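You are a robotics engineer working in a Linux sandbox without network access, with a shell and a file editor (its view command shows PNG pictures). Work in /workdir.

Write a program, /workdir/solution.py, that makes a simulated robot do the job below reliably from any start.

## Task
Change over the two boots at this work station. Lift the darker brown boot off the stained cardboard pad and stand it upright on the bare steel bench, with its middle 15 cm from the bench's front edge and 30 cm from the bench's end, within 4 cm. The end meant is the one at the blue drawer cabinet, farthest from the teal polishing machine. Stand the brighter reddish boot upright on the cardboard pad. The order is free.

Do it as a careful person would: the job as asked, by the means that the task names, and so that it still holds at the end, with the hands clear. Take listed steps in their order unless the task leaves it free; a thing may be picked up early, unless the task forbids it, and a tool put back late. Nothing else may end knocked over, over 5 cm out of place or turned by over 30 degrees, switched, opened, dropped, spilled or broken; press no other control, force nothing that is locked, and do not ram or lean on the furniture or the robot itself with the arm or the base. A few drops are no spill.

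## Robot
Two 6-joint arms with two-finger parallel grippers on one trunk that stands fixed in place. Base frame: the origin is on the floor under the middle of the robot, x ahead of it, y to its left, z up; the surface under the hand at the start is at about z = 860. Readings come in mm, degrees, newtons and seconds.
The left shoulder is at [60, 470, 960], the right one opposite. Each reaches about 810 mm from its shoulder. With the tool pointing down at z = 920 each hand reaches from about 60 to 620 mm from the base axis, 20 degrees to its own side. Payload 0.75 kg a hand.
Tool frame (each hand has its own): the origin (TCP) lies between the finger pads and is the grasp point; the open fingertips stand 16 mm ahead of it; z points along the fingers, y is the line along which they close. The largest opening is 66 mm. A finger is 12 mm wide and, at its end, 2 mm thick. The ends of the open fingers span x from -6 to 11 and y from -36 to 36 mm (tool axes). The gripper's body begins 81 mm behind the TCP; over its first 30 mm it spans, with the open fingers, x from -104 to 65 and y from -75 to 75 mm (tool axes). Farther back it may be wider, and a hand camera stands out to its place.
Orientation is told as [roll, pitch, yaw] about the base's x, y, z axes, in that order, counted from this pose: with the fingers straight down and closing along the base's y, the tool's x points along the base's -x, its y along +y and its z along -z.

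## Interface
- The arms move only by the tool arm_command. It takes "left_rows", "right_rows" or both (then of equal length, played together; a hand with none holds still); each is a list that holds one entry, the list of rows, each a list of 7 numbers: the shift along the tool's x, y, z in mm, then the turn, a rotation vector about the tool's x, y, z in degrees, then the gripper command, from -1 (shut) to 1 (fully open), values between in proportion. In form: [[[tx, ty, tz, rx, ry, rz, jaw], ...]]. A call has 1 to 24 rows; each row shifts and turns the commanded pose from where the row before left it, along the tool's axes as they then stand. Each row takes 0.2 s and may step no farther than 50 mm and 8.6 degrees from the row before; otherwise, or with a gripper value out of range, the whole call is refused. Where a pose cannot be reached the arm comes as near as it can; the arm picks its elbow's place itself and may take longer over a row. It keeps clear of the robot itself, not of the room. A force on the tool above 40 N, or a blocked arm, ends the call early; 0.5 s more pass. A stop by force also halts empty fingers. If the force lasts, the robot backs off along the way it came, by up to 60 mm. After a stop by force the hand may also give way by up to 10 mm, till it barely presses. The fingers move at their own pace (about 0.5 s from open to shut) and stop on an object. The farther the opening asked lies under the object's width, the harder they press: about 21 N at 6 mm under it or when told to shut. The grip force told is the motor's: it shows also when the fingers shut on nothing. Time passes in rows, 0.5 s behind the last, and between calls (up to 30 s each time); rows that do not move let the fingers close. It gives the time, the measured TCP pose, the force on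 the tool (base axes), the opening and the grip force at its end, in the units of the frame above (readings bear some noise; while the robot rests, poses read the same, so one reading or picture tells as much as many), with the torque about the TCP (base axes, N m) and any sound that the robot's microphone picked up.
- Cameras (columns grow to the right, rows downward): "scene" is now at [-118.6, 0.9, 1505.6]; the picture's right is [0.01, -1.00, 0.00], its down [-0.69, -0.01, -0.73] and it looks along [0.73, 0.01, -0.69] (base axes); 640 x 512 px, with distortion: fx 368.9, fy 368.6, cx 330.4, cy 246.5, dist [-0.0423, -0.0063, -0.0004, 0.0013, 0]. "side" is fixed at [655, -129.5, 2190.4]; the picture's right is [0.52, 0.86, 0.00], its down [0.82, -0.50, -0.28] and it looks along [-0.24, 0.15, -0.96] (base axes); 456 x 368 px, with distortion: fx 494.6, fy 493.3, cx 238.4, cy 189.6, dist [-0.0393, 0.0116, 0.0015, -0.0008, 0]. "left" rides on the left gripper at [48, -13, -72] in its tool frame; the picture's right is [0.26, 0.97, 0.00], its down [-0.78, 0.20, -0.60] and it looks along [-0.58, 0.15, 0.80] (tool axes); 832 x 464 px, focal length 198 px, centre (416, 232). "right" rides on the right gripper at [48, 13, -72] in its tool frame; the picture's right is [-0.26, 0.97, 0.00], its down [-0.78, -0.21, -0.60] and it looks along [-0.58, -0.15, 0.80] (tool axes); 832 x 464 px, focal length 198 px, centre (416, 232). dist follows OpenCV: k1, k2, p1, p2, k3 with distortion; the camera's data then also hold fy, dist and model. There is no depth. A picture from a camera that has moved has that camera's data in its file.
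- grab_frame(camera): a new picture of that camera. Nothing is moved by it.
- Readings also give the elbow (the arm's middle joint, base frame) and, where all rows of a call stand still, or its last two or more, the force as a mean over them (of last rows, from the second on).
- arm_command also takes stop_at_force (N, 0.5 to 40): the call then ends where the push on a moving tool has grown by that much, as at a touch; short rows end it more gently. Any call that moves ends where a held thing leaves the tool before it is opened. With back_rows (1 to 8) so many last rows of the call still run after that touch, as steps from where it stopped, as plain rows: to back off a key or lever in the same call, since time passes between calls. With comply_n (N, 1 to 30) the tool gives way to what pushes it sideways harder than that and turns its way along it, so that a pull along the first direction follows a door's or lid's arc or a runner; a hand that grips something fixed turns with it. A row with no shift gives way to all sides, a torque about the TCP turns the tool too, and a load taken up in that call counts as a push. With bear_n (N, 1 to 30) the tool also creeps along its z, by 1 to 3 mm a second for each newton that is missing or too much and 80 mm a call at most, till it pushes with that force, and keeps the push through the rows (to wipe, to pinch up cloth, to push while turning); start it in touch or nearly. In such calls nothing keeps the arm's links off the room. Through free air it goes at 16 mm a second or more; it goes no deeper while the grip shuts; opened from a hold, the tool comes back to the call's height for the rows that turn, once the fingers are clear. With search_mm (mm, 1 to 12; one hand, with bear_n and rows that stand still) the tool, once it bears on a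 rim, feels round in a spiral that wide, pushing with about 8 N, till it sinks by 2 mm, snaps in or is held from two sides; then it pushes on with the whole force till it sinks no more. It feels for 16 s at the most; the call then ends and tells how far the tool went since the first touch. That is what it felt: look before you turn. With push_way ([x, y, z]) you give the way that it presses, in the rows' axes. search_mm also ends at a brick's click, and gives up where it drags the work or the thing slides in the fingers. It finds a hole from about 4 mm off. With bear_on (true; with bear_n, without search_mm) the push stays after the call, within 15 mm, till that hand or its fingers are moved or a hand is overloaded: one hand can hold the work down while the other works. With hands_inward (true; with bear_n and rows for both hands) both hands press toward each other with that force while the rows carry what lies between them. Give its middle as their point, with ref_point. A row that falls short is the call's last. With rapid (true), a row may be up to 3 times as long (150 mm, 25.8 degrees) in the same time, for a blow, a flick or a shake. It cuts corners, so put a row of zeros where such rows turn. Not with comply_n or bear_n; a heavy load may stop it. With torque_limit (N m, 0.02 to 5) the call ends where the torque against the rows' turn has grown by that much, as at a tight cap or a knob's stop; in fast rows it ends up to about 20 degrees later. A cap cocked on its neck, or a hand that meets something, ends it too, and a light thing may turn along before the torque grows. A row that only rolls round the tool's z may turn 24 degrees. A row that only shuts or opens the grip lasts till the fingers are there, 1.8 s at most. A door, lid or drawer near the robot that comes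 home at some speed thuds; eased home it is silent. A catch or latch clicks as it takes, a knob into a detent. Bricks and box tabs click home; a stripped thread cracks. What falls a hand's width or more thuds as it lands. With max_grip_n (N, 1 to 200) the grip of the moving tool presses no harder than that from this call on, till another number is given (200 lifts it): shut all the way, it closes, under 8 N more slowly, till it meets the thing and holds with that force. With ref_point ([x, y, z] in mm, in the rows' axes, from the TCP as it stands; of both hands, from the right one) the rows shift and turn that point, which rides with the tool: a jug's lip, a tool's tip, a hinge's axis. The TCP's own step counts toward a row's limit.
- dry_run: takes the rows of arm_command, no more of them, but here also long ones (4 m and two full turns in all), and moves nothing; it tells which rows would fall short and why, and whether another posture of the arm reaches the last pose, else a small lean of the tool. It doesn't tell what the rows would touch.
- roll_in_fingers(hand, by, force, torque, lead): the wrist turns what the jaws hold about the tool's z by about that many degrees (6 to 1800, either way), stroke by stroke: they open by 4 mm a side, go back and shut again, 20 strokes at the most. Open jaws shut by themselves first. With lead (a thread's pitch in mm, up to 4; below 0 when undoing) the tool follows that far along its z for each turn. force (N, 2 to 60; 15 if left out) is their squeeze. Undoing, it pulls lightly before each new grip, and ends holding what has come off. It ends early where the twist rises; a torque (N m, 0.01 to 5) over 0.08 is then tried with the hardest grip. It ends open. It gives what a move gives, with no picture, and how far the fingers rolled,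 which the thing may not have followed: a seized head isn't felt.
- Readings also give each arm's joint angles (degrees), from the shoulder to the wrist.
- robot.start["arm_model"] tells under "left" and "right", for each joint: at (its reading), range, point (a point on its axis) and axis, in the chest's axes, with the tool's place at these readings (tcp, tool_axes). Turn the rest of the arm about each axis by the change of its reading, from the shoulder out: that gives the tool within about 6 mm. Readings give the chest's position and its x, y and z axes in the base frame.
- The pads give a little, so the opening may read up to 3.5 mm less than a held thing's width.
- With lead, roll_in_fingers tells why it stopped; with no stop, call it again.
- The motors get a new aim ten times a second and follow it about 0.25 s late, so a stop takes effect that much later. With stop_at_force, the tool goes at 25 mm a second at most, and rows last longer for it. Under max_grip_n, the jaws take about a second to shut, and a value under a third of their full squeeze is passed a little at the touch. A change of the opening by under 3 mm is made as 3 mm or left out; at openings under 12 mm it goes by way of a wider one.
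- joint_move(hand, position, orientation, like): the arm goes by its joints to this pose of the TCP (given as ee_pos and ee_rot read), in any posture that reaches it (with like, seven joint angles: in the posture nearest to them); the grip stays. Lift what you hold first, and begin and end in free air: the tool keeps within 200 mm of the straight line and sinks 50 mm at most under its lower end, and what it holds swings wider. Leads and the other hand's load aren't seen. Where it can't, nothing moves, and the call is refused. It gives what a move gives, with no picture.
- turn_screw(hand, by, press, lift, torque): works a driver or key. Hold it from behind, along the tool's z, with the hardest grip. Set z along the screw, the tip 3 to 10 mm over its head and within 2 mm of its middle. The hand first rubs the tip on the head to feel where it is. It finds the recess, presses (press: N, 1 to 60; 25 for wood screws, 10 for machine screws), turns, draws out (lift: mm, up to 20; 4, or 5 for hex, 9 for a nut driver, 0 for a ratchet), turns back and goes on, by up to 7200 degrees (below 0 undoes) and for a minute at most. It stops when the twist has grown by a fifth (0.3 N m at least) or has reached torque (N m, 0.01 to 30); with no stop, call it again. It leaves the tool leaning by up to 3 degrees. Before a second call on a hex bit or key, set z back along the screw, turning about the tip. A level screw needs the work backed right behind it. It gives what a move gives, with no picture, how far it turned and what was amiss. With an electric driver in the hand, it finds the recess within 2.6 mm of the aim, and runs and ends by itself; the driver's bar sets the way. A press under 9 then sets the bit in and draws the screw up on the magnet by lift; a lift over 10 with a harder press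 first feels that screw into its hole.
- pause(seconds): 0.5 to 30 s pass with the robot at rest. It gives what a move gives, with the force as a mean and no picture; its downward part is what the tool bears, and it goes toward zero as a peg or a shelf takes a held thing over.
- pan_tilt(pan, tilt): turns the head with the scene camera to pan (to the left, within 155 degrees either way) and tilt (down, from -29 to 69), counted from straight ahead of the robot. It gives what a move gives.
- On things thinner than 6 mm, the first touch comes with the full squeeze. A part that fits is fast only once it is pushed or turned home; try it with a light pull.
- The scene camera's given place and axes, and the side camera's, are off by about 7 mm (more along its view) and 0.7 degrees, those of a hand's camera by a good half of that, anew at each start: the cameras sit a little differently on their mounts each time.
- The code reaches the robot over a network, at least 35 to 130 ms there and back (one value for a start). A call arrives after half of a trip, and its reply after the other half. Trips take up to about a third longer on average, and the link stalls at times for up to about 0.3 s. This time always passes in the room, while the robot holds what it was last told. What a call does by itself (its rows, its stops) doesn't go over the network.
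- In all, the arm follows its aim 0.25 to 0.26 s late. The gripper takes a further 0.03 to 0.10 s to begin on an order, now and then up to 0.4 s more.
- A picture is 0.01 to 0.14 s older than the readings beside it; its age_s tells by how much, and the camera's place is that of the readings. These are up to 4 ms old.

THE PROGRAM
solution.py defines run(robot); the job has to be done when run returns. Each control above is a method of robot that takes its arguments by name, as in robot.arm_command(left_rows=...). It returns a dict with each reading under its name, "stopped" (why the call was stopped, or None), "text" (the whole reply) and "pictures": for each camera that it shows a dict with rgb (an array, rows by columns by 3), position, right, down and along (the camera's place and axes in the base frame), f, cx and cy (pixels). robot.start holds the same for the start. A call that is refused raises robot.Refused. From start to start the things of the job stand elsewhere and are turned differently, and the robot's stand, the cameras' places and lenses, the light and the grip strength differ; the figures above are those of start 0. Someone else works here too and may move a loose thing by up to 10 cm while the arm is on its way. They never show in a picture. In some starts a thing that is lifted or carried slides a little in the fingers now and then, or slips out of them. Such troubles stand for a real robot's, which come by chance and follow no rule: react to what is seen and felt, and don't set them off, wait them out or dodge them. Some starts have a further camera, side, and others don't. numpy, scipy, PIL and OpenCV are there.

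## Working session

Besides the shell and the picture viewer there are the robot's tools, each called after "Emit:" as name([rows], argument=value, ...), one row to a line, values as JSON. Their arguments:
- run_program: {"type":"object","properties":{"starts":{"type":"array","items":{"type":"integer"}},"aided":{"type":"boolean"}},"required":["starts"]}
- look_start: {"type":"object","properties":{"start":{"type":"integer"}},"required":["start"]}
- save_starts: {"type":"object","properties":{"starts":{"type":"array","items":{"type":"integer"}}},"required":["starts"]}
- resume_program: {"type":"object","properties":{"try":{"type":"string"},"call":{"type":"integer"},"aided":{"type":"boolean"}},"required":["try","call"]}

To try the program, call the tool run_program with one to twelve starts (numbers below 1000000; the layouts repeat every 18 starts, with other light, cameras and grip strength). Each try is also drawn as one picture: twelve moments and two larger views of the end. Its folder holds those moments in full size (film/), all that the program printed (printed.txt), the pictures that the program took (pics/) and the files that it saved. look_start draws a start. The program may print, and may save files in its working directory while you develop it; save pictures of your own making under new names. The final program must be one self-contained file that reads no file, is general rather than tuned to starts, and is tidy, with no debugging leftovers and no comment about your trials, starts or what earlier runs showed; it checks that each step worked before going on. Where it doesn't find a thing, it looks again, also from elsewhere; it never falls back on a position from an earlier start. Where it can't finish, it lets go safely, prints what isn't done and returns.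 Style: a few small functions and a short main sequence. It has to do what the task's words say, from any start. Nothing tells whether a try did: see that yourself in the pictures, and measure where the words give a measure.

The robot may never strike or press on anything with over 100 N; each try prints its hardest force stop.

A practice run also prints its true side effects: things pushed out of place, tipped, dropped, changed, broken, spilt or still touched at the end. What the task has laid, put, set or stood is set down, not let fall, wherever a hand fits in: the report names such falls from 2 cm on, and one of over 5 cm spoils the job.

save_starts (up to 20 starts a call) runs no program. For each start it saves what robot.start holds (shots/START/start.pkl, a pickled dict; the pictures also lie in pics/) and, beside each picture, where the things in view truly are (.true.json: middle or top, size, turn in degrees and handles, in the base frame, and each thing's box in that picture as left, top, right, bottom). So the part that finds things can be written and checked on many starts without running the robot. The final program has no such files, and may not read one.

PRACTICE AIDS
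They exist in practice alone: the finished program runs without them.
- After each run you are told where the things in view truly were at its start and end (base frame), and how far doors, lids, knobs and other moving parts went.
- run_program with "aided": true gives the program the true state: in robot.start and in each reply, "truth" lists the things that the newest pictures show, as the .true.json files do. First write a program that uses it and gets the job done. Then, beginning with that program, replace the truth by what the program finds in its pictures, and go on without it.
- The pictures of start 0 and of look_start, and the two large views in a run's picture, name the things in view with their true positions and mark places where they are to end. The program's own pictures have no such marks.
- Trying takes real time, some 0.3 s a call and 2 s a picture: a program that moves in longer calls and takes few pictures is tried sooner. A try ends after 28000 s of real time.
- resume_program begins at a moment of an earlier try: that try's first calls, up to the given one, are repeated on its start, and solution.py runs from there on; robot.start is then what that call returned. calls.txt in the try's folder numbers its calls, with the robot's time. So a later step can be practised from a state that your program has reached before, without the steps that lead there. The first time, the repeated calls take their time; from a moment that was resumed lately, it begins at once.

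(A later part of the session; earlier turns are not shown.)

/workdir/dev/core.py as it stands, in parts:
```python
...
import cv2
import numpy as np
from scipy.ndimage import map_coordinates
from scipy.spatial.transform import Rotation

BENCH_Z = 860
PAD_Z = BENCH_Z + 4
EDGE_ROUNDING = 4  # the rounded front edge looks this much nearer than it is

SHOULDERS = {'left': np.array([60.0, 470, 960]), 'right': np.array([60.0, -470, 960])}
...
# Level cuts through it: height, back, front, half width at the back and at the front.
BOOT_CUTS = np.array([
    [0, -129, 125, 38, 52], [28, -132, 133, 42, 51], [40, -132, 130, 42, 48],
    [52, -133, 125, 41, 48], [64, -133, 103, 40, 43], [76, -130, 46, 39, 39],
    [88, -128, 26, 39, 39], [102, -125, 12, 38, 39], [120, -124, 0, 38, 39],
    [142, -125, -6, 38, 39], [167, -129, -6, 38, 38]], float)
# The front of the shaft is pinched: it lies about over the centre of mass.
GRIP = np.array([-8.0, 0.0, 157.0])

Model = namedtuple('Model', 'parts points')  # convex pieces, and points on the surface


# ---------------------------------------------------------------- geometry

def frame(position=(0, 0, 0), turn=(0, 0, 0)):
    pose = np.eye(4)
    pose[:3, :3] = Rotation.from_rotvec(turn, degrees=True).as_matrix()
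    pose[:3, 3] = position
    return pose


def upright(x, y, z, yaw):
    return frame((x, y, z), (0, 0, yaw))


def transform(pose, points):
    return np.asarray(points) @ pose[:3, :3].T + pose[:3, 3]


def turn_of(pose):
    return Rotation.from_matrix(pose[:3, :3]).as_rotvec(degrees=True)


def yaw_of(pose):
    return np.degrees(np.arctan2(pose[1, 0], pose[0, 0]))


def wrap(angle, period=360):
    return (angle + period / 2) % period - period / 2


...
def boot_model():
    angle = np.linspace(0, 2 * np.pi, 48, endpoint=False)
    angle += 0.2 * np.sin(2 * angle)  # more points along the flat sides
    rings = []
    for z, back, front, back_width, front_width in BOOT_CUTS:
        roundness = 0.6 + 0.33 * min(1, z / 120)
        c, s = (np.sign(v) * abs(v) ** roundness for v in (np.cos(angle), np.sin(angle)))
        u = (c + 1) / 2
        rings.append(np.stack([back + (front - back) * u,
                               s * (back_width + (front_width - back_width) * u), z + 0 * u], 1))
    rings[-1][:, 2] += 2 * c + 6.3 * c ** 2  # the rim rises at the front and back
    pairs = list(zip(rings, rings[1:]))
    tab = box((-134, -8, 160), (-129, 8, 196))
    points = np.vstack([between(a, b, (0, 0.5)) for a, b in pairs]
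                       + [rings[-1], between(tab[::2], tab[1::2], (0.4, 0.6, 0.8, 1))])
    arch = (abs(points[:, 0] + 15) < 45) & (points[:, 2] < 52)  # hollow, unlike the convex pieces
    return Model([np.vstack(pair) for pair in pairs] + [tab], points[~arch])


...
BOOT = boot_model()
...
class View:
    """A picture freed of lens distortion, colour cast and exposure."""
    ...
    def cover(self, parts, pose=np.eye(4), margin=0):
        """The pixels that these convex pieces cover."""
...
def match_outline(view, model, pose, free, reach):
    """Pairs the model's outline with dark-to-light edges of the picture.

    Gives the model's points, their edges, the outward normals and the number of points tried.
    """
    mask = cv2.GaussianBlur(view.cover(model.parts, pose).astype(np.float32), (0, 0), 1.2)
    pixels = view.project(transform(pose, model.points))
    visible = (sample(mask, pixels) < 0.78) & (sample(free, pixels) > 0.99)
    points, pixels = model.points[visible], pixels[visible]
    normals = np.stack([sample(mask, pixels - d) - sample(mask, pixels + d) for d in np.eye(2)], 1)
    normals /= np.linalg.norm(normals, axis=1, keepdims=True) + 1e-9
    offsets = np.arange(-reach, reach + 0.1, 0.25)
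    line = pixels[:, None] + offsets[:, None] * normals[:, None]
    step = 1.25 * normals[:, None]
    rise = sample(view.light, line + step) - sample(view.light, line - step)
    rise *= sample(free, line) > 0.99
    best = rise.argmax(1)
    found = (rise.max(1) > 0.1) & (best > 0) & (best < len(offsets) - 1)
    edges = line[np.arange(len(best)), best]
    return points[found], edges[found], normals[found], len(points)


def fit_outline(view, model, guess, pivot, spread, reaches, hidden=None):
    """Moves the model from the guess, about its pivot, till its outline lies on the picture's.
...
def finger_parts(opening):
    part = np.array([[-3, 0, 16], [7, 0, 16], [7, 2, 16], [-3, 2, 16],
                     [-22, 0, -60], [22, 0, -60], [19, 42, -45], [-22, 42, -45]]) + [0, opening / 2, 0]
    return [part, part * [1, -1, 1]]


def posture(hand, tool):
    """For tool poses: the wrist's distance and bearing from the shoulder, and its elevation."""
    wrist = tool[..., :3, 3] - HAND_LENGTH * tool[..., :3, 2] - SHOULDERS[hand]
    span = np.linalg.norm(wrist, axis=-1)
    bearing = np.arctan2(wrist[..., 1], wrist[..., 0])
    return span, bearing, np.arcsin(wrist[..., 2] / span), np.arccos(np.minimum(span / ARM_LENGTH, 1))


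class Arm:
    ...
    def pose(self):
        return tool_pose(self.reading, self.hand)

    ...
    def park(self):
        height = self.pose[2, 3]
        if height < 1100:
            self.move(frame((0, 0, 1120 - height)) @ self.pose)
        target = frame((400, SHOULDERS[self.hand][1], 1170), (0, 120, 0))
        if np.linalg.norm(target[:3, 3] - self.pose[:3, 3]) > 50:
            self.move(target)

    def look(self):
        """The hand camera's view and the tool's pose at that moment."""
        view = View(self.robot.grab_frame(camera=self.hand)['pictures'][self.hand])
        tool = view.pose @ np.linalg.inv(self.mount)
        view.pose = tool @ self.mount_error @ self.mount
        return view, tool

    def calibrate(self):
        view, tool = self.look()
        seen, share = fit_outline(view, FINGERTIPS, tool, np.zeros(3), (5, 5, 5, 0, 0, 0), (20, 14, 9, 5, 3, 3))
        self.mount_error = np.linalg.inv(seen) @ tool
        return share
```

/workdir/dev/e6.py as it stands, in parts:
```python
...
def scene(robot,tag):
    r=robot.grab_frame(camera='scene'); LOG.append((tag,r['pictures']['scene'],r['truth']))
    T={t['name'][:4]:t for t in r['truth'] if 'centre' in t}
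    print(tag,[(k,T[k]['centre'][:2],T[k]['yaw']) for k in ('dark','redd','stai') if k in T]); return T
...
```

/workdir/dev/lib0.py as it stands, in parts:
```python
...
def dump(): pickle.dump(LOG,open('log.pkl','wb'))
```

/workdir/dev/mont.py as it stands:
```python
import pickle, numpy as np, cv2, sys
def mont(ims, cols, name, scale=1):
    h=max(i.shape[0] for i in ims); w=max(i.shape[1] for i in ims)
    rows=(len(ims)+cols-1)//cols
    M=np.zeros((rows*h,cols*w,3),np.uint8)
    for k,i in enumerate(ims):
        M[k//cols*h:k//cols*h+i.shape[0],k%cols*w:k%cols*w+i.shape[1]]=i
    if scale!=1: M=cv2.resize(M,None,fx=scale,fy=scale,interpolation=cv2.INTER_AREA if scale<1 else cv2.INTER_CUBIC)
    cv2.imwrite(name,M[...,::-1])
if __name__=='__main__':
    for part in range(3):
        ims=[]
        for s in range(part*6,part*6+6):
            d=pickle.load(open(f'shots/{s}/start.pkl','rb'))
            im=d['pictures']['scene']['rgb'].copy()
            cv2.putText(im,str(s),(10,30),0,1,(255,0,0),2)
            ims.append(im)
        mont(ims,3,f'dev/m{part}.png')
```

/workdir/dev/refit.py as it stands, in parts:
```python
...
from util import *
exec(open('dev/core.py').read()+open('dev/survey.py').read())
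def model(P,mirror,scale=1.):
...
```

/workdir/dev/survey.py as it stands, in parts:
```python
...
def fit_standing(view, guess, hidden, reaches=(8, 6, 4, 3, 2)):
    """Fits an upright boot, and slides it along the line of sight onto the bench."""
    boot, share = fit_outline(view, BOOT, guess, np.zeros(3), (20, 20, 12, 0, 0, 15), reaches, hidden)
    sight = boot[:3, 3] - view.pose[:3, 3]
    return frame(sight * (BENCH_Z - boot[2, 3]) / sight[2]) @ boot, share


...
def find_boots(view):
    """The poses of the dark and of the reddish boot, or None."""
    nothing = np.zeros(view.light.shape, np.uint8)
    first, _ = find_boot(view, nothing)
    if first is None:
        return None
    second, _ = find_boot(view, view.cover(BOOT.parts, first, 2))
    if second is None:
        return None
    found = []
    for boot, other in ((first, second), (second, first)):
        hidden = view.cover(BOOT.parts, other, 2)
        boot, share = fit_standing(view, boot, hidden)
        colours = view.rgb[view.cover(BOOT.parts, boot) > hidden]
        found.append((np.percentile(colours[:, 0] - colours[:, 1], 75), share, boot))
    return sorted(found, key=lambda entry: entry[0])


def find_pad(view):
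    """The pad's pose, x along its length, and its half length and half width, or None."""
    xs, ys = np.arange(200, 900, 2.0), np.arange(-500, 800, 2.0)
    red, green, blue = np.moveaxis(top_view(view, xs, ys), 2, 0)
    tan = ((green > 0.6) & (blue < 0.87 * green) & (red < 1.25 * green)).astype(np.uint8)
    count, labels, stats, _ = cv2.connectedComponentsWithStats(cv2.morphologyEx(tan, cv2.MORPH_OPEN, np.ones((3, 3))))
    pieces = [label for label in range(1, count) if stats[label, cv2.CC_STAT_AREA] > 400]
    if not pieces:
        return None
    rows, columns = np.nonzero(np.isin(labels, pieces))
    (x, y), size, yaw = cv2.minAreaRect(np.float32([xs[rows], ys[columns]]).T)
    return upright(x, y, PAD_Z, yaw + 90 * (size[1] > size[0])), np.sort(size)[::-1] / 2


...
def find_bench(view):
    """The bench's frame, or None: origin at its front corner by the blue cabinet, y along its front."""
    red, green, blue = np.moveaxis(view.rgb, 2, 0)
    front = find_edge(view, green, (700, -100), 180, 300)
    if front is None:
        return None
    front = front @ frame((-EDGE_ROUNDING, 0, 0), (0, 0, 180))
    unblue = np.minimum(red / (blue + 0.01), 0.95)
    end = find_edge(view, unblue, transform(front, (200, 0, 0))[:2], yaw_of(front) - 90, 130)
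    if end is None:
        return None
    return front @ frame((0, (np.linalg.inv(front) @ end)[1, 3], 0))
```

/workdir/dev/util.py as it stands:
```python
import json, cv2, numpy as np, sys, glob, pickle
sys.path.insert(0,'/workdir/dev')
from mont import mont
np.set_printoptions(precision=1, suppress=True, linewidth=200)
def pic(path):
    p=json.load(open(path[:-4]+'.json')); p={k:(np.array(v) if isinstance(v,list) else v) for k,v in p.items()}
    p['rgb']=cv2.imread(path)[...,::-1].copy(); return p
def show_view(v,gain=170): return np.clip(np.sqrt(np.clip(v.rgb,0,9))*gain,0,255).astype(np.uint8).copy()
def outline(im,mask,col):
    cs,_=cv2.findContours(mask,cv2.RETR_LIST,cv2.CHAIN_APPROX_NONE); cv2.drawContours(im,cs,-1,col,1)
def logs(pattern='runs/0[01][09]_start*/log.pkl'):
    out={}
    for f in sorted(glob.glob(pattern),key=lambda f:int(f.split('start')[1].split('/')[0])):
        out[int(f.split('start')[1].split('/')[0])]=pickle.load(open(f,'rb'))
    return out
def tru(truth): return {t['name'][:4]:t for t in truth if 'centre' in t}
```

View /workdir/dev/a.png

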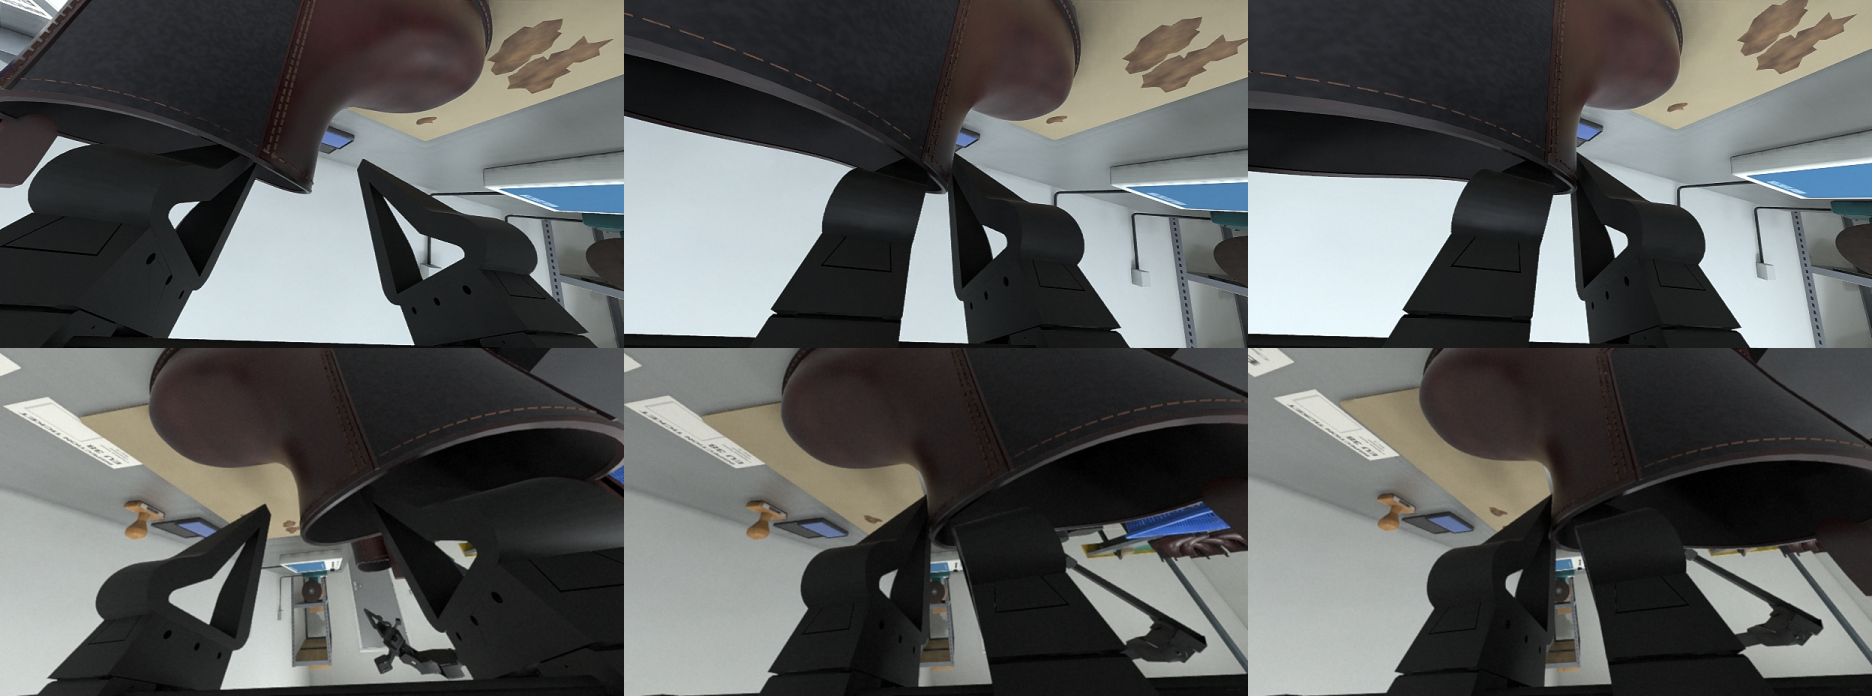

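```bash
cd /workdir && python3 - <<'EOF'
import re
s=open('dev/core.py').read()
s=s.replace("from scipy.ndimage import map_coordinates","from scipy.ndimage import map_coordinates, minimum_filter")
old=s[s.index("BOOT_CUTS = np.array(["):s.index("# The front of the shaft")]
new='''BOOT_CUTS = np.array([
    [0, -130, 124, 37.5, 53], [28, -132, 133, 41.5, 52], [40, -131.5, 130.5, 41.5, 49],
    [52, -132.5, 126.5, 40.5, 49], [64, -133, 104, 39.5, 43.5], [76, -129.5, 46.5, 38.5, 39.5],
    [88, -127.5, 26, 38.5, 39.5], [102, -125, 11, 38, 39.5], [120, -123, 0, 38, 39.5],
    [142, -124, -6, 37.5, 40], [167, -129, -6.5, 37.5, 39]])
'''
s=s.replace(old,new).replace("roundness = 0.6 + 0.33 * min(1, z / 120)","roundness = 0.61 + 0.3 * min(1, z / 120)").replace("2 * c + 6.3 * c ** 2","2.2 * c + 7.5 * c ** 2")
s=s.replace("EDGE_ROUNDING = 4","DARK_PLACE = (150, 300)  # from the bench's front edge, and from its end\nEDGE_ROUNDING = 4")
s=s.replace("PAD_Z = BENCH_Z + 4\n","")
s=s.replace("Model = namedtuple(","LIFT = 32  # low, so that a boot which slips out lands on its sole\n\nModel = namedtuple(")
s=s.replace("""# convex pieces, and points on the surface
""","""# convex pieces, and points on the surface
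Scene = namedtuple('Scene', 'bench pad pad_size boots')  # pad and boots in the bench's frame
Goal = namedtuple('Goal', 'place yaw on_pad')  # in the bench's frame; a yaw of None is free
Hold = namedtuple('Hold', 'hand side tilt')  # the side of the boot that the hand leans to
Leg = namedtuple('Leg', 'hold path cost')  # one lift of a boot; the cost is that of all its legs
""")
s=s.replace("def turn_of(pose):",'''def transform_all(poses, points):
    return (poses[..., :3, :3] @ points.T + poses[..., :3, 3:]).swapaxes(-1, -2)


def turn_of(pose):''')
s=s.replace("import numpy as np\n","import numpy as np\nfrom numpy.linalg import inv, norm\n").replace("np.linalg.inv(","inv(").replace("np.linalg.norm(","norm(")
open('dev/core.py','w').write(s)
s=open('dev/survey.py').read().replace("np.linalg.inv(","inv(").replace("PAD_Z","BENCH_Z")
open('dev/survey.py','w').write(s)
EOF
cat > dev/plan.py <<'EOF'


# ---------------------------------------------------------------- planning

HOLDS = [Hold(*entry) for entry in product(SHOULDERS, (-1, 1), (25, 35, 45))]
CELL, YAW_CELL = 20, 10
LEG_COST = 40
FOOT_BALLS, FOOT_RADIUS = np.array([[x, 0, 40] for x in (-85, -28, 28, 85)]), 50
GRIPPER_EDGE = np.array(list(product([65], range(-75, 76, 30), (-81, -120))))


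def grasp(hold):
    """The tool's pose in the boot's frame; it is pitched against the boot's droop in the fingers."""
    return frame(GRIP, (0, -10, 0)) @ frame(turn=(0, 0, 90 * hold.side)) @ frame(turn=(0, 180 - hold.tilt, 0))


def box_gap(points, pose, half):
    beyond = abs(transform(inv(pose), points)) - half
    return norm(np.maximum(beyond, 0), axis=-1) + np.minimum(beyond.max(-1), 0)


def boot_gap(points, boot):
    foot = box_gap(points, boot, (85, 0, 35)) - FOOT_RADIUS
    shaft = box_gap(points, boot @ frame((-65, 0, 0)), (30, 0, 162)) - 40
    return np.minimum(foot, shaft).min(-1)


def pad_gap(scene, poses):
    """How far boots at these poses are clear of the pad."""
    return box_gap(transform_all(poses, FOOT_BALLS), scene.pad, (*scene.pad_size, 999)).min(-1) - FOOT_RADIUS


def excess(amount, scale):
    return (np.maximum(amount, 0) / scale) ** 2


def work_area(scene):
    """The far corner of the clear strip along the bench's front, which takes in the pad."""
    return scene.pad[:2, 3] + scene.pad_size[::-1] + (10, 70)


def step_costs(scene, poses, holds, obstacles):
    """How unwelcome it is to have the boot at each pose in each hold."""
    foot, half = transform_all(poses, FOOT_BALLS), work_area(scene) / 2
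    outside = box_gap(foot, frame((*half, 0)), (*half, 999)).max(-1) + FOOT_RADIUS
    common = 1 + excess(outside + 20, 6)
    common += sum(excess(35 + FOOT_RADIUS - boot_gap(foot, other), 4) for other in obstacles)
    costs = []
    for hold in holds:
        tools = poses @ grasp(hold)
        raised = frame((0, 0, LIFT + 13)) @ scene.bench @ tools
        span, bearing, _, _ = posture(hold.hand, raised)
        heading = wrap(np.degrees(np.arctan2(raised[..., 1, 2], raised[..., 0, 2]) - bearing))
        edge = transform_all(tools, GRIPPER_EDGE)
        costs.append(common + excess(span - 565, 10) + excess(span - 598, 1) + excess(abs(heading) - 70, 5)
                     + sum(excess(35 - boot_gap(edge, other), 4) for other in obstacles))
    return np.array(costs)


def spread_costs(ending, steps):
    """From each cell, the cost of the cheapest way to a cell where the leg may end."""
    total = ending + steps
    for _ in range(45):
        nearby = minimum_filter(total, (1, 3, 3, 3), mode=('nearest', 'nearest', 'nearest', 'wrap'))
        total = np.minimum(total, steps + nearby)
    return total


def descend(total, ending, cell):
    """The cells from this one down the costs to the leg's end."""
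    moves = np.array(sorted(product((-1, 0, 1), repeat=3), key=norm))
    cells = [cell]
    while True:
        nearby = np.clip(cell + moves, (0, 0, -1), np.subtract(total.shape, (1, 1, 0))) % total.shape
        values = total[tuple(nearby.T)]
        if ending[tuple(cell)] <= values.min() or values.argmin() == 0:
            return np.array(cells)
        cell = nearby[values.argmin()]
        cells.append(cell)


def plan(scene, boot, goal, obstacles, first_holds=HOLDS):
    """The first leg of the best way to the goal; where one hand can't do it, a second one follows."""
    below = np.maximum(boot[:2, 3] // CELL, 0).astype(int)
    above = np.maximum((work_area(scene) - boot[:2, 3]) // CELL, 0).astype(int)
    places = boot[:2, 3] + CELL * np.moveaxis(np.mgrid[-below[0]:above[0] + 1, -below[1]:above[1] + 1], 0, -1)
    yaws = yaw_of(boot) + np.arange(0, 360, YAW_CELL)
    poses = np.tile([upright(0, 0, 0, yaw) for yaw in yaws], (*places.shape[:2], 1, 1, 1))
    poses[..., :2, 3] = places[:, :, None]

    steps = step_costs(scene, poses, HOLDS, obstacles)
    handling = LEG_COST + np.reshape([excess(hold.tilt - 25, 6) for hold in HOLDS], (-1, 1, 1, 1))
    on_pad_edge = np.minimum(excess(30 - pad_gap(scene, poses), 10), 30)
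    arrival = np.where(abs(poses[..., :2, 3] - goal.place).max(-1) <= CELL / 2, 0, np.inf)
    arrival += 0 if goal.yaw is None else excess(abs(wrap(yaws - goal.yaw, 180)), 2)
    arrival += 0 if goal.on_pad else 3 * on_pad_edge
    relay = (spread_costs(arrival, steps) + handling).min(0) + on_pad_edge
    ending = np.minimum(arrival, relay)
    total = spread_costs(ending, steps)

    start = (*below, 0)
    cost, hold = min(((total + handling)[(HOLDS.index(hold), *start)], hold) for hold in first_holds)
    cells = descend(total[HOLDS.index(hold)], ending, np.array(start))
    path = poses[tuple(cells.T)]
    if np.isfinite(arrival[tuple(cells[-1])]):
        path = np.array([*path, upright(*goal.place, 0, yaw_of(path[-1]))])
    return Leg(hold, path, cost)
EOF
cat > dev/t15.py <<'EOF'
import time
from util import *
exec(open('dev/core.py').read()+open('dev/survey.py').read()+open('dev/plan.py').read())
def desc(sc,leg):
    P=sc.bench@leg.path; T=frame((0,0,45))@P@grasp(leg.hold); sp=posture(leg.hold.hand,T)[0]
    return '%s cost %.0f n %d end (%.0f,%.0f,%.0f) span %.0f..%.0f max %.0f'%(tuple(leg.hold),leg.cost,len(P),*P[-1][:2,3],yaw_of(P[-1]),sp[0],sp[-1],sp.max())
def gaps(leg,o):
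    return 'gap foot %.0f grip %.0f'%(boot_gap(transform_all(leg.path,FOOT_BALLS),o).min()-50,boot_gap(transform_all(leg.path@grasp(leg.hold),GRIPPER_EDGE),o).min())
for s,L in logs().items():
    T=tru([l for l in L if l[0]=='end'][0][2])
    bench=upright(*(np.array(T['stai']['centre'][:2])+(-290,-680)),BENCH_Z,0)
    mk=lambda t: inv(bench)@upright(*t['centre'][:2],BENCH_Z,t['yaw'])
    sc=Scene(bench,mk(T['stai']),np.array([225,112.5]),None)
    dark,red=mk(T['dark']),mk(T['redd']); t0=time.time()
    g=Goal(DARK_PLACE,None,False)
    l1=plan(sc,dark,g,[red]); dt=time.time()-t0
    l0=plan(sc,dark,g,[])
    print(s,T['dark']['centre'][:2],'red',T['redd']['centre'][:2],T['redd']['yaw'],'%.1fs'%dt,'free cost %.0f'%l0.cost)
    print('    ',desc(sc,l1),gaps(l1,red),'padgap %.0f'%pad_gap(sc,l1.path[-1]))
    l2=plan(sc,l1.path[-1],g,[red]); print('    ',desc(sc,l2),gaps(l2,red),'padgap %.0f'%pad_gap(sc,l2.path[-1]))
    l3=plan(sc,red,Goal(sc.pad[:2,3],yaw_of(sc.pad),True),[l2.path[-1]]); print('    ',desc(sc,l3),gaps(l3,l2.path[-1]))
EOF
python3 dev/t15.py
```

```text
18 [579.0, 179.0] red [379.0, 177.0] -93.0 1.6s free cost 113
     ('left', -1, 45) cost 116 n 13 end (459,-61,-0) span 553..587 max 587 gap foot 44 grip 36 padgap 16
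     ('right', 1, 25) cost 45 n 6 end (450,-150,-0) span 560..507 max 560 gap foot 53 grip 241 padgap 105
     ('left', 1, 25) cost 54 n 13 end (590,230,-93) span 444..564 max 568 gap foot 142 grip 239
19 [629.0, 179.0] red [405.0, 247.0] 90.0 1.4s free cost 125
     ('left', -1, 45) cost 166 n 13 end (489,-61,10) span 588..596 max 596 gap foot 101 grip 30 padgap 1
     ('right', 1, 35) cost 54 n 6 end (500,-150,-0) span 569..524 max 569 gap foot 135 grip 285 padgap 105
     ('left', -1, 45) cost 71 n 14 end (640,230,90) span 406..570 max 575 gap foot 198 grip 253
20 [579.0, 129.0] red [384.0, 253.0] 102.0 1.5s free cost 118
     ('left', -1, 45) cost 157 n 15 end (399,-51,70) span 583..591 max 591 gap foot 41 grip 21 padgap -1
     ('right', -1, 25) cost 48 n 9 end (450,-200,50) span 555..505 max 555 gap foot 43 grip 114 padgap 40
     ('left', -1, 35) cost 65 n 12 end (590,180,92) span 440..593 max 593 gap foot 138 grip 208
21 [579.0, 129.0] red [419.0, 239.0] 95.0 1.5s free cost 118
     ('left', -1, 45) cost 306 n 12 end (459,-51,10) span 583..571 max 593 gap foot 53 grip 4 padgap -59
     ('right', 1, 25) cost 49 n 9 end (450,-200,10) span 572..495 max 572 gap foot 109 grip 254 padgap 90
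     ('left', -1, 35) cost 65 n 11 end (590,180,85) span 456..583 max 590 gap foot 185 grip 270
22 [629.0, 179.0] red [412.0, 179.0] 97.0 1.5s free cost 125
     ('left', -1, 45) cost 746 n 17 end (489,-61,30) span 588..590 max 602 gap foot 34 grip -0 padgap -26
     ('right', 1, 45) cost 72 n 6 end (500,-150,10) span 595..525 max 595 gap foot 68 grip 223 padgap 90
     ('left', -1, 35) cost 73 n 13 end (640,230,87) span 495..598 max 598 gap foot 132 grip 214
23 [579.0, 129.0] red [416.0, 234.0] 92.0 1.6s free cost 118
     ('left', -1, 45) cost 277 n 12 end (459,-51,10) span 583..571 max 593 gap foot 60 grip 7 padgap -59
     ('right', 1, 25) cost 49 n 9 end (450,-200,10) span 572..495 max 572 gap foot 105 grip 250 padgap 90
     ('left', -1, 45) cost 62 n 11 end (590,180,92) span 424..563 max 571 gap foot 182 grip 250
24 [579.0, 179.0] red [372.0, 278.0] 78.0 1.5s free cost 113
     ('left', -1, 45) cost 116 n 13 end (459,-61,-0) span 553..587 max 587 gap foot 94 grip 42 padgap 16
     ('right', 1, 25) cost 45 n 6 end (450,-150,-0) span 560..507 max 560 gap foot 157 grip 301 padgap 105
     ('left', -1, 35) cost 63 n 13 end (590,230,88) span 384..561 max 561 gap foot 200 grip 259
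25 [629.0, 179.0] red [407.0, 282.0] 103.0 1.5s free cost 125
     ('left', -1, 45) cost 141 n 15 end (429,-21,80) span 588..597 max 597 gap foot 31 grip 31 padgap 34
     ('right', -1, 25) cost 50 n 8 end (500,-150,110) span 580..532 max 580 gap foot 38 grip 128 padgap 44
     ('left', -1, 45) cost 99 n 14 end (640,230,93) span 410..575 max 584 gap foot 167 grip 198
26 [579.0, 129.0] red [376.0, 186.0] 94.0 1.6s free cost 118
     ('left', -1, 45) cost 273 n 13 end (459,-91,20) span 583..595 max 597 gap foot 91 grip 23 padgap -33
     ('right', 1, 25) cost 46 n 7 end (450,-200,20) span 560..506 max 560 gap foot 108 grip 254 padgap 76
     ('left', -1, 35) cost 68 n 13 end (590,180,84) span 468..581 max 582 gap foot 171 grip 261
27 [579.0, 129.0] red [396.0, 154.0] 107.0 1.6s free cost 118
     ('left', -1, 45) cost 1258 n 10 end (499,-51,20) span 583..589 max 602 gap foot 39 grip -12 padgap -73
     ('right', 1, 35) cost 61 n 9 end (450,-200,10) span 596..482 max 596 gap foot 43 grip 194 padgap 90
     ('left', -1, 45) cost 79 n 12 end (590,180,87) span 503..554 max 562 gap foot 174 grip 215
28 [579.0, 179.0] red [396.0, 249.0] 88.0 1.5s free cost 113
     ('left', -1, 45) cost 128 n 14 end (459,-61,-0) span 553..587 max 587 gap foot 82 grip 24 padgap 16
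     ('right', 1, 25) cost 45 n 6 end (450,-150,-0) span 560..507 max 560 gap foot 126 grip 270 padgap 105
     ('left', -1, 35) cost 55 n 12 end (590,230,88) span 427..561 max 566 gap foot 200 grip 259
29 [579.0, 129.0] red [407.0, 333.0] 89.0 1.6s free cost 118
     ('left', -1, 45) cost 118 n 11 end (379,-11,80) span 583..572 max 583 gap foot 43 grip 35 padgap 34
     ('right', -1, 25) cost 51 n 11 end (450,-200,110) span 566..475 max 566 gap foot 76 grip 173 padgap 44
     ('left', -1, 35) cost 64 n 11 end (590,180,89) span 390..589 max 590 gap foot 164 grip 208
30 [579.0, 179.0] red [389.0, 264.0] 76.0 1.6s free cost 113
     ('left', -1, 45) cost 116 n 13 end (459,-61,-0) span 553..587 max 587 gap foot 84 grip 36 padgap 16
     ('right', 1, 25) cost 45 n 6 end (450,-150,-0) span 560..507 max 560 gap foot 143 grip 287 padgap 105
     ('left', -1, 35) cost 58 n 12 end (590,230,86) span 398..559 max 561 gap foot 193 grip 257
31 [579.0, 129.0] red [395.0, 165.0] 102.0 1.5s free cost 118
     ('left', -1, 45) cost 931 n 11 end (479,-71,30) span 583..591 max 602 gap foot 54 grip -4 padgap -66
     ('right', 1, 35) cost 56 n 8 end (450,-200,10) span 589..482 max 589 gap foot 66 grip 217 padgap 90
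     ('left', -1, 45) cost 70 n 12 end (590,180,92) span 483..563 max 564 gap foot 165 grip 238
32 [579.0, 129.0] red [389.0, 197.0] 80.0 1.5s free cost 118
     ('left', -1, 45) cost 194 n 11 end (459,-71,30) span 583..581 max 591 gap foot 84 grip 26 padgap -66
     ('right', 1, 25) cost 50 n 8 end (450,-200,20) span 581..506 max 581 gap foot 102 grip 251 padgap 76
     ('left', -1, 35) cost 61 n 12 end (590,180,90) span 444..590 max 591 gap foot 170 grip 248
33 [579.0, 129.0] red [374.0, 220.0] 99.0 1.4s free cost 118
     ('left', -1, 45) cost 176 n 12 end (459,-71,20) span 583..580 max 583 gap foot 93 grip 28 padgap -53
     ('right', 1, 25) cost 47 n 8 end (450,-200,20) span 570..506 max 570 gap foot 121 grip 265 padgap 76
     ('left', -1, 35) cost 68 n 13 end (590,180,89) span 452..589 max 592 gap foot 172 grip 252
34 [579.0, 179.0] red [364.0, 239.0] 82.0 1.6s free cost 113
     ('left', -1, 45) cost 116 n 13 end (459,-61,-0) span 553..587 max 587 gap foot 95 grip 34 padgap 16
     ('right', 1, 25) cost 45 n 6 end (450,-150,-0) span 560..507 max 560 gap foot 117 grip 261 padgap 105
     ('left', -1, 35) cost 65 n 13 end (590,230,92) span 408..567 max 567 gap foot 201 grip 252
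35 [579.0, 129.0] red [400.0, 269.0] 91.0 1.5s free cost 118
     ('left', -1, 45) cost 137 n 15 end (399,-31,70) span 583..574 max 583 gap foot 38 grip 24 padgap -1
     ('right', -1, 25) cost 49 n 10 end (450,-200,50) span 570..505 max 570 gap foot 38 grip 108 padgap 40
     ('left', -1, 35) cost 55 n 11 end (590,180,91) span 422..592 max 592 gap foot 146 grip 215
```

```bash
cd /workdir && cat >> dev/survey.py <<'EOF'


def scene_view(robot):
    return View(robot.grab_frame(camera='scene')['pictures']['scene'])


def survey(robot):
    """Finds the bench, the pad and both boots, turning the head until all are seen; or None."""
    for pan, tilt in ((0, 45), (15, 45), (-10, 50), (10, 38), (25, 50)):
        robot.pan_tilt(pan=pan, tilt=tilt)
        view = scene_view(robot)
        bench, pad, boots = find_bench(view), find_pad(view), find_boots(view)
        if all(thing is not None for thing in (bench, pad, boots)):
            return Scene(view, bench, inv(bench) @ pad[0], pad[1],
                         {name: inv(bench) @ boot for name, boot in boots.items()})
    return None


def bared_share(before, now, boot):
    leather = (before.cover(BOOT.parts, boot) > 0) & (before.light < 0.35)
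    return np.mean(now.light[leather] > 0.5)


def still_there(robot, scene, names):
    """Whether these boots stand as surveyed: one that has moved bares the bench or the pad."""
    now = scene_view(robot)
    return all(bared_share(scene.view, now, scene.bench @ scene.boots[name]) < 0.04 for name in names)
EOF
python3 - <<'EOF'
s=open('/workdir/dev/survey.py').read()
old=s[s.index("    found = []\n"):s.index("def find_pad")]
new='''    found = []
    for boot, other in ((first, second), (second, first)):
        hidden = view.cover(BOOT.parts, other, 2)
        boot, share = fit_standing(view, boot, hidden)
        if share < 0.55:
            return None
        colours = view.rgb[view.cover(BOOT.parts, boot) > hidden]
        found.append((np.percentile(colours[:, 0] - colours[:, 1], 75), boot))
    (_, dark), (_, reddish) = sorted(found, key=lambda entry: entry[0])
    return {'dark': dark, 'reddish': reddish}


'''
s=s.replace(old,new)
open('/workdir/dev/survey.py','w').write(s)
s=open('/workdir/dev/core.py').read()
s=s.replace("'bench pad pad_size boots'","'view bench pad pad_size boots'")
open('/workdir/dev/core.py','w').write(s)
EOF
cat > dev/t16.py <<'EOF'
from util import *
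exec(open('dev/core.py').read()+open('dev/survey.py').read()+open('dev/plan.py').read())
for s,L in logs().items():
    D={}
    for l in L: D.setdefault(l[0],[]).append(l[1:])
    v=View(D['survey'][0][0]); B=find_boots(v); T0=tru(D['survey'][0][1]); out=''
    for tag in ('darkV','darkN','reddV','reddN'):
        p,t=D[tag][1]; now=View(p); T=tru(t)
        out+=' | '+tag
        for n in B:
            d=norm(np.subtract(T[n[:4]]['centre'],T0[n[:4]]['centre'])) if n[:4] in T else -1
            fake=[ (now.light[v.cover(BOOT.parts,frame((40*np.cos(a),40*np.sin(a),0))@B[n])>0]>0.5).mean() for a in np.arange(8)*np.pi/4]
            out+=' %.3f(%2.0f;%.2f)'%(bared_share(v,now,B[n]),d,min(fake))
    print(s,out)
EOF
python3 dev/t16.py
```

```text
18  | darkV 0.000( 0;0.10) 0.000( 0;0.09) | darkN 0.000( 0;0.12) 0.000( 0;0.09) | reddV 0.000( 0;0.10) 0.000( 0;0.10) | reddN 0.000( 0;0.03) 0.000( 0;0.10)
19  | darkV 0.000( 0;0.11) 0.000( 0;0.11) | darkN 0.000( 0;0.11) 0.000( 0;0.09) | reddV 0.000( 0;0.10) 0.000( 0;0.11) | reddN 0.000( 0;0.10) 0.000( 0;0.10)
20  | darkV 0.000( 0;0.10) 0.000( 0;0.11) | darkN 0.000( 0;0.11) 0.000( 0;0.09) | reddV 0.000( 0;0.11) 0.000( 0;0.11) | reddN 0.000( 0;0.09) 0.000( 0;0.11)
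21  | darkV 0.000( 0;0.08) 0.000( 0;0.07) | darkN 0.000( 0;0.09) 0.000( 0;0.06) | reddV 0.000( 0;0.09) 0.000( 0;0.08) | reddN 0.000( 0;0.09) 0.000( 0;0.08)
22  | darkV 0.000( 0;0.10) 0.000( 0;0.11) | darkN 0.000( 0;0.10) 0.000( 0;0.11) | reddV 0.000( 0;0.04) 0.000( 0;0.11) | reddN 0.000( 0;0.05) 0.000( 0;0.11)
23  | darkV 0.000( 0;0.06) 0.000( 0;0.06) | darkN 0.000( 0;0.07) 0.000( 0;0.05) | reddV 0.000( 0;0.07) 0.000( 0;0.06) | reddN 0.000( 0;0.07) 0.000( 0;0.06)
24  | darkV 0.000( 0;0.11) 0.000( 0;0.14) | darkN 0.000( 0;0.13) 0.000( 0;0.14) | reddV 0.000( 0;0.14) 0.000( 0;0.15) | reddN 0.000( 0;0.10) 0.000( 0;0.12)
25  | darkV 0.000( 0;0.11) 0.000( 0;0.12) | darkN 0.000( 0;0.12) 0.000( 0;0.08) | reddV 0.000( 0;0.10) 0.000( 0;0.13) | reddN 0.000( 0;0.10) 0.000( 0;0.13)
26  | darkV 0.000( 0;0.10) 0.000( 0;0.11) | darkN 0.000( 0;0.10) 0.000( 0;0.11) | reddV 0.000( 0;0.08) 0.000( 0;0.10) | reddN 0.000( 0;0.08) 0.000( 0;0.10)
27  | darkV 0.000( 0;0.10) 0.154(43;0.04) | darkN 0.003( 0;0.11) 0.153(43;0.04) | reddV 0.003( 0;0.05) 0.158(43;0.04) | reddN 0.003( 0;0.08) 0.159(43;0.04)
28  | darkV 0.000( 0;0.09) 0.000( 0;0.08) | darkN 0.000( 0;0.09) 0.000( 0;0.06) | reddV 0.000( 0;0.09) 0.000( 0;0.09) | reddN 0.000( 0;0.09) 0.000( 0;0.09)
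29  | darkV 0.000( 0;0.10) 0.000( 0;0.12) | darkN 0.000( 0;0.12) 0.000( 0;0.02) | reddV 0.000( 0;0.13) 0.000( 0;0.13) | reddN 0.000( 0;0.13) 0.000( 0;0.13)
30  | darkV 0.000( 0;0.12) 0.000( 0;0.09) | darkN 0.000( 0;0.12) 0.000( 0;0.07) | reddV 0.000( 0;0.12) 0.000( 0;0.10) | reddN 0.000( 0;0.09) 0.000( 0;0.08)
31  | darkV 0.000( 0;0.08) 0.000( 0;0.10) | darkN 0.000( 0;0.09) 0.000( 0;0.10) | reddV 0.000( 0;0.06) 0.000( 0;0.10) | reddN 0.000( 0;0.07) 0.000( 0;0.10)
32  | darkV 0.000( 0;0.10) 0.000( 0;0.08) | darkN 0.000( 0;0.10) 0.000( 0;0.08) | reddV 0.000( 0;0.10) 0.000( 0;0.09) | reddN 0.000( 0;0.10) 0.000( 0;0.08)
33  | darkV 0.000( 0;0.10) 0.000( 0;0.10) | darkN 0.000( 0;0.11) 0.000( 0;0.08) | reddV 0.000( 0;0.11) 0.000( 0;0.10) | reddN 0.000( 0;0.10) 0.000( 0;0.10)
34  | darkV 0.000( 0;0.10) 0.000( 0;0.08) | darkN 0.000( 0;0.10) 0.000( 0;0.08) | reddV 0.000( 0;0.10) 0.000( 0;0.09) | reddN 0.000( 0;0.09) 0.000( 0;0.08)
35  | darkV 0.000( 0;0.10) 0.000( 0;0.12) | darkN 0.000( 0;0.11) 0.000( 0;0.08) | reddV 0.000( 0;0.11) 0.000( 0;0.12) | reddN 0.000( 0;0.11) 0.000( 0;0.13)
```

```bash
cd /workdir && sed -i 's/scene.boots\[name\]) < 0.04/scene.boots[name]) < 0.02/' dev/survey.py && cat > dev/act.py <<'EOF'


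# ---------------------------------------------------------------- handling a boot

class Setback(Exception):
    """A step didn't work; the hand lets go and the station is looked at anew."""


def require(condition, trouble):
    if not condition:
        raise Setback(trouble)


def vantage(boot, hold):
    """The tool's pose from which its camera sees the whole boot."""
    return boot @ frame((0, -hold.side * 160 * np.tan(np.radians(hold.tilt)), 105)) @ grasp(hold)


def over_rim(tool):
    return frame((0, 0, 38)) @ tool @ frame((0, 0, -30))


def see_boot(arm, guesses, spread):
    """The best fit of the boot in the hand camera's picture, and the share of it that fits."""
    view, tool = arm.look()
    fingers = view.cover(finger_parts(arm.opening), tool, 3)
    return max((fit_outline(view, BOOT, guess, GRIP, spread, (25, 18, 12, 8, 5, 3, 3), fingers)
                for guess in guesses), key=lambda fit: fit[1])


def sight(arm, boot, hold):
    """Finds the boot with the hand camera, which shares the arm's errors."""
    require(arm.move(vantage(boot, hold)), 'the arm was stopped on its way')
    guesses = [frame((x, y, 0)) @ boot for x, y in product((-30, 0, 30), repeat=2)]
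    boot, share = see_boot(arm, guesses, (12, 12, 8, 3, 3, 5))
    require(share > 0.55, 'the hand camera does not find the boot')
    return boot


def grasp_at(boot, hold):
    """The tool's pose for the grasp. The boot's seeming lean to its side is left out."""
    yaw, pitch, _ = Rotation.from_matrix(boot[:3, :3]).as_euler('ZYX', degrees=True)
    return upright(*transform(boot, GRIP), yaw) @ frame(turn=(0, pitch, 0)) @ frame(-GRIP) @ grasp(hold)


def take(arm, boot, hold):
    """Lowers the fingers astride the front of the shaft, and pinches it."""
    for _ in range(5):
        require(arm.move(grasp_at(boot, hold), step=12), 'the fingers met something')
        boot, share = see_boot(arm, [boot], (3, 3, 3, 0.5, 0.5, 0.5))
        require(share > 0.2, 'the boot is not between the fingers')
        miss = abs(transform(inv(boot), arm.pose[:3, 3]) - GRIP) / (5, 2, 3)
        if miss.max() < 1:
            break
    require(miss.max() < 3, 'the hand does not get to the boot')
    arm.grip(-1)
    require(holding(arm), 'the fingers did not get the boot')


def holding(arm):
    return 2 < arm.opening < 25


def carry(arm, path, undisturbed):
    """Lifts the boot, carries it along the path and stands it down."""
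    tools = path @ inv(path[0]) @ arm.pose
    for tool in [tools[0], *tools[:-2:3], tools[-1]]:
        moved = arm.move(frame((0, 0, LIFT)) @ tool, step=12, turn_step=4)
        require(holding(arm), 'the boot slipped out')
        if not (moved and undisturbed()):
            break
    for _ in range(2):
        arm.move(frame((0, 0, -6)) @ tool, step=8)


def let_go(arm):
    """Opens the fingers, draws them out of the shaft and parks the arm."""
    if arm.jaw < 1:
        arm.grip(1)
    if arm.pose[2, 3] < BENCH_Z + GRIP[2] + 45:
        arm.move(over_rim(arm.pose), step=12)
    arm.park()


def move_boot(robot, arms, scene, name, goal):
    """Takes the boot one leg of the way to its goal."""
    other, = set(scene.boots) - {name}
    boot, obstacles = scene.boots[name], [scene.boots[other]]
    hold = plan(scene, boot, goal, obstacles).hold
    arm = arms[hold.hand]
    try:
        seen = sight(arm, scene.bench @ boot, hold)
        require(still_there(robot, scene, scene.boots), 'a boot has been moved')
        bench = frame((*(seen - scene.bench @ boot)[:2, 3], 0)) @ scene.bench
        hold, path, _ = plan(scene._replace(bench=bench), boot, goal, obstacles,
                             [entry for entry in HOLDS if entry[:2] == hold[:2]])
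        require(arm.move(over_rim(grasp_at(seen, hold))), 'the arm was stopped on its way')
        seen, share = see_boot(arm, [seen], (6, 6, 6, 1.5, 1.5, 1.5))
        require(share > 0.35 and still_there(robot, scene, scene.boots), 'a boot has been moved')
        take(arm, seen, hold)
        carry(arm, bench @ path, lambda: still_there(robot, scene, [other]))
    except Setback as trouble:
        print(f'With the {name} boot: {trouble}.')
    let_go(arm)


# ---------------------------------------------------------------- the job

def jobs_left(scene):
    """The boots that are not in their places yet, with their goals, in the order to do them."""
    dark, reddish = scene.boots['dark'], scene.boots['reddish']
    jobs = []
    if norm(dark[:2, 3] - DARK_PLACE) > 18 or pad_gap(scene, dark) < 0:
        jobs.append(('dark', Goal(DARK_PLACE, None, False)))
    sole = transform(inv(scene.pad) @ reddish, BOOT.parts[0])[:, :2]
    if np.any(abs(sole) > scene.pad_size - 12):
        jobs.append(('reddish', Goal(scene.pad[:2, 3], yaw_of(scene.pad), True)))
    return jobs


def next_job(scene, jobs):
    """The first job, unless the reddish boot is in its way: then that goes aside first."""
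    name, goal = jobs[0]
    dark, reddish = scene.boots['dark'], scene.boots['reddish']
    aside = Goal((scene.pad[0, 3] - scene.pad_size[1] - 90, scene.pad[1, 3] + 130), 90, False)
    if name == 'dark' and norm(reddish[:2, 3] - aside.place) > 40:
        if plan(scene, dark, goal, [reddish]).cost > plan(scene, dark, goal, []).cost + 2 * LEG_COST:
            return 'reddish', aside
    return name, goal


def run(robot):
    arms = {hand: Arm(robot, hand) for hand in SHOULDERS}
    for arm in arms.values():
        arm.park()
        arm.calibrate()
    scene = survey(robot)
    for _ in range(12):
        if scene is None or not jobs_left(scene):
            break
        move_boot(robot, arms, scene, *next_job(scene, jobs_left(scene)))
        scene = survey(robot)
    if scene is None:
        print('Not done: the bench, the pad and two standing boots are not all to be seen.')
    else:
        for name, _ in jobs_left(scene):
            print(f'Not done: the {name} boot is not in its place.')
EOF
cat > dev/dbg.py <<'EOF'


# ================= practice logging (never part of the final file)
import pickle
np.set_printoptions(precision=1, suppress=True, linewidth=220)
LOG=[]; ST={'truth':None,'t':0,'stage':''}
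def _T():
    return {t['name'][:4]:t for t in (ST['truth'] or []) if 'centre' in t}
def _ts(keys=('dark','redd','stai')):
    T=_T(); return ' '.join('%s(%.0f,%.0f,%.0f y%.0f t%.0f f%.0f)'%(k,*T[k]['centre'],T[k]['yaw'],T[k]['tilt'],T[k]['foot_top_z'][0]) for k in keys if k in T)
class Proxy:
    def __init__(s,r): s.r=r; s.start=r.start; s.Refused=r.Refused; ST['truth']=r.start.get('truth')
    def __getattr__(s,n):
        f=getattr(s.r,n)
        def g(**k):
            r=f(**k); ST['truth']=r.get('truth',ST['truth']); ST['t']=r.get('time_s',ST['t'])
            if r.get('stopped'): print('   !! STOPPED',r['stopped'])
            if 'sound' in r and r['sound']: print('   !! SOUND',r['sound'])
            if n=='grab_frame': ST['pic']=r['pictures'][k['camera']]
            return r
        return g
def _wrap(name,after=None,before=None,stage=True):
    f=globals()[name]
    def g(*a,**k):
        old=ST['stage']
        if stage: ST['stage']=name
        if before: before(*a,**k)
        try: r=f(*a,**k)
        finally: ST['stage']=old
        if after: after(r,*a,**k)
        return r
    globals()[name]=g
def _p(b): return '(%.0f,%.0f,%.0f y%.0f)'%(*b[:3,3],yaw_of(b))
def _survey(sc,robot):
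    LOG.append(('survey',ST['pic'],ST['truth']))
    if sc is None: print('SURVEY none',_ts()); return
    print('SURVEY t%.0f bench'%ST['t'],_p(sc.bench),'pad',_p(sc.pad),sc.pad_size*2,{k:_p(v) for k,v in sc.boots.items()},'| true',_ts())
_wrap('survey',_survey)
def _plan(leg,scene,boot,goal,obst,*a):
    P=scene.bench@leg.path; sp=posture(leg.hold.hand,frame((0,0,45))@P@grasp(leg.hold))[0]
    print('  plan',tuple(leg.hold),'cost %.0f'%leg.cost,'obst',len(obst),_p(P[0]),'->',_p(P[-1]),'span %.0f %.0f %.0f'%(sp[0],sp.max(),sp[-1]))
_wrap('plan',_plan,stage=False)
def _see(r,arm,guesses,spread):
    b,sh=r; g=guesses[len(guesses)//2]
    print('    see %.2f grip'%sh,transform(b,GRIP),'ypr',Rotation.from_matrix(b[:3,:3]).as_euler('ZYX',degrees=True),'moved',transform(inv(g)@b,GRIP)-GRIP,'tcp in boot',transform(inv(b),arm.pose[:3,3])-GRIP)
    LOG.append(('see',ST['stage'],ST['pic'],ST['truth'],b,arm.mount,arm.mount_error,arm.opening))
_wrap('see_boot',_see,stage=False)
_wrap('move_boot',before=lambda r,a,s,n,g:(ST.update(name=n[:4]),print('MOVE',n,g)))
for n in ('sight','take','carry','let_go'): _wrap(n)
_move=Arm.move; _grip=Arm.grip
def move(s,target,**k):
    r=_move(s,target,**k)
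    if ST['stage'] in ('carry','let_go','take'):
        print('    %s t%.0f'%(ST['stage'],ST['t']),s.pose[:3,3],'err',s.pose[:3,3]-target[:3,3],turn_of(s.pose@inv(target)),'span %.0f w %.1f'%(posture(s.hand,s.pose)[0],s.opening),_ts((ST['name'],)))
    if ST['stage']=='carry' and INHAND:
        s.robot.grab_frame(camera=s.hand); LOG.append(('held',ST['name'],ST['pic'],ST['truth'],s.mount,s.mount_error,s.opening,ST['grasp']))
    return r
def grip(s,jaw):
    r=_grip(s,jaw); print('    grip',jaw,'w %.1f F %.0f'%(s.opening,s.reading[s.hand+'_grasp_force']),s.pose[:3,3],_ts((ST['name'],)))
    if jaw<0 and INHAND:
        ST['grasp']=inv([l for l in LOG if l[0]=='see'][-1][4])@s.pose
        s.robot.grab_frame(camera=s.hand); LOG.append(('shut',ST['name'],ST['pic'],ST['truth'],s.mount,s.mount_error,s.opening,ST['grasp']))
    return r
Arm.move=move; Arm.grip=grip
INHAND=True
_run=run
def run(robot):
    try: _run(Proxy(robot))
    finally:
        print('END t%.0f'%ST['t'],_ts()); pickle.dump(LOG,open('log.pkl','wb'))
EOF
cat > dev/build.sh <<'EOF'
#!/bin/bash
cd /workdir; cat dev/core.py dev/survey.py dev/plan.py dev/act.py $1 > solution.py; python3 -c "import ast;ast.parse(open('solution.py').read())"; wc -l solution.py
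EOF
chmod +x dev/build.sh; dev/build.sh dev/dbg.py
```

```text
747 solution.py
```

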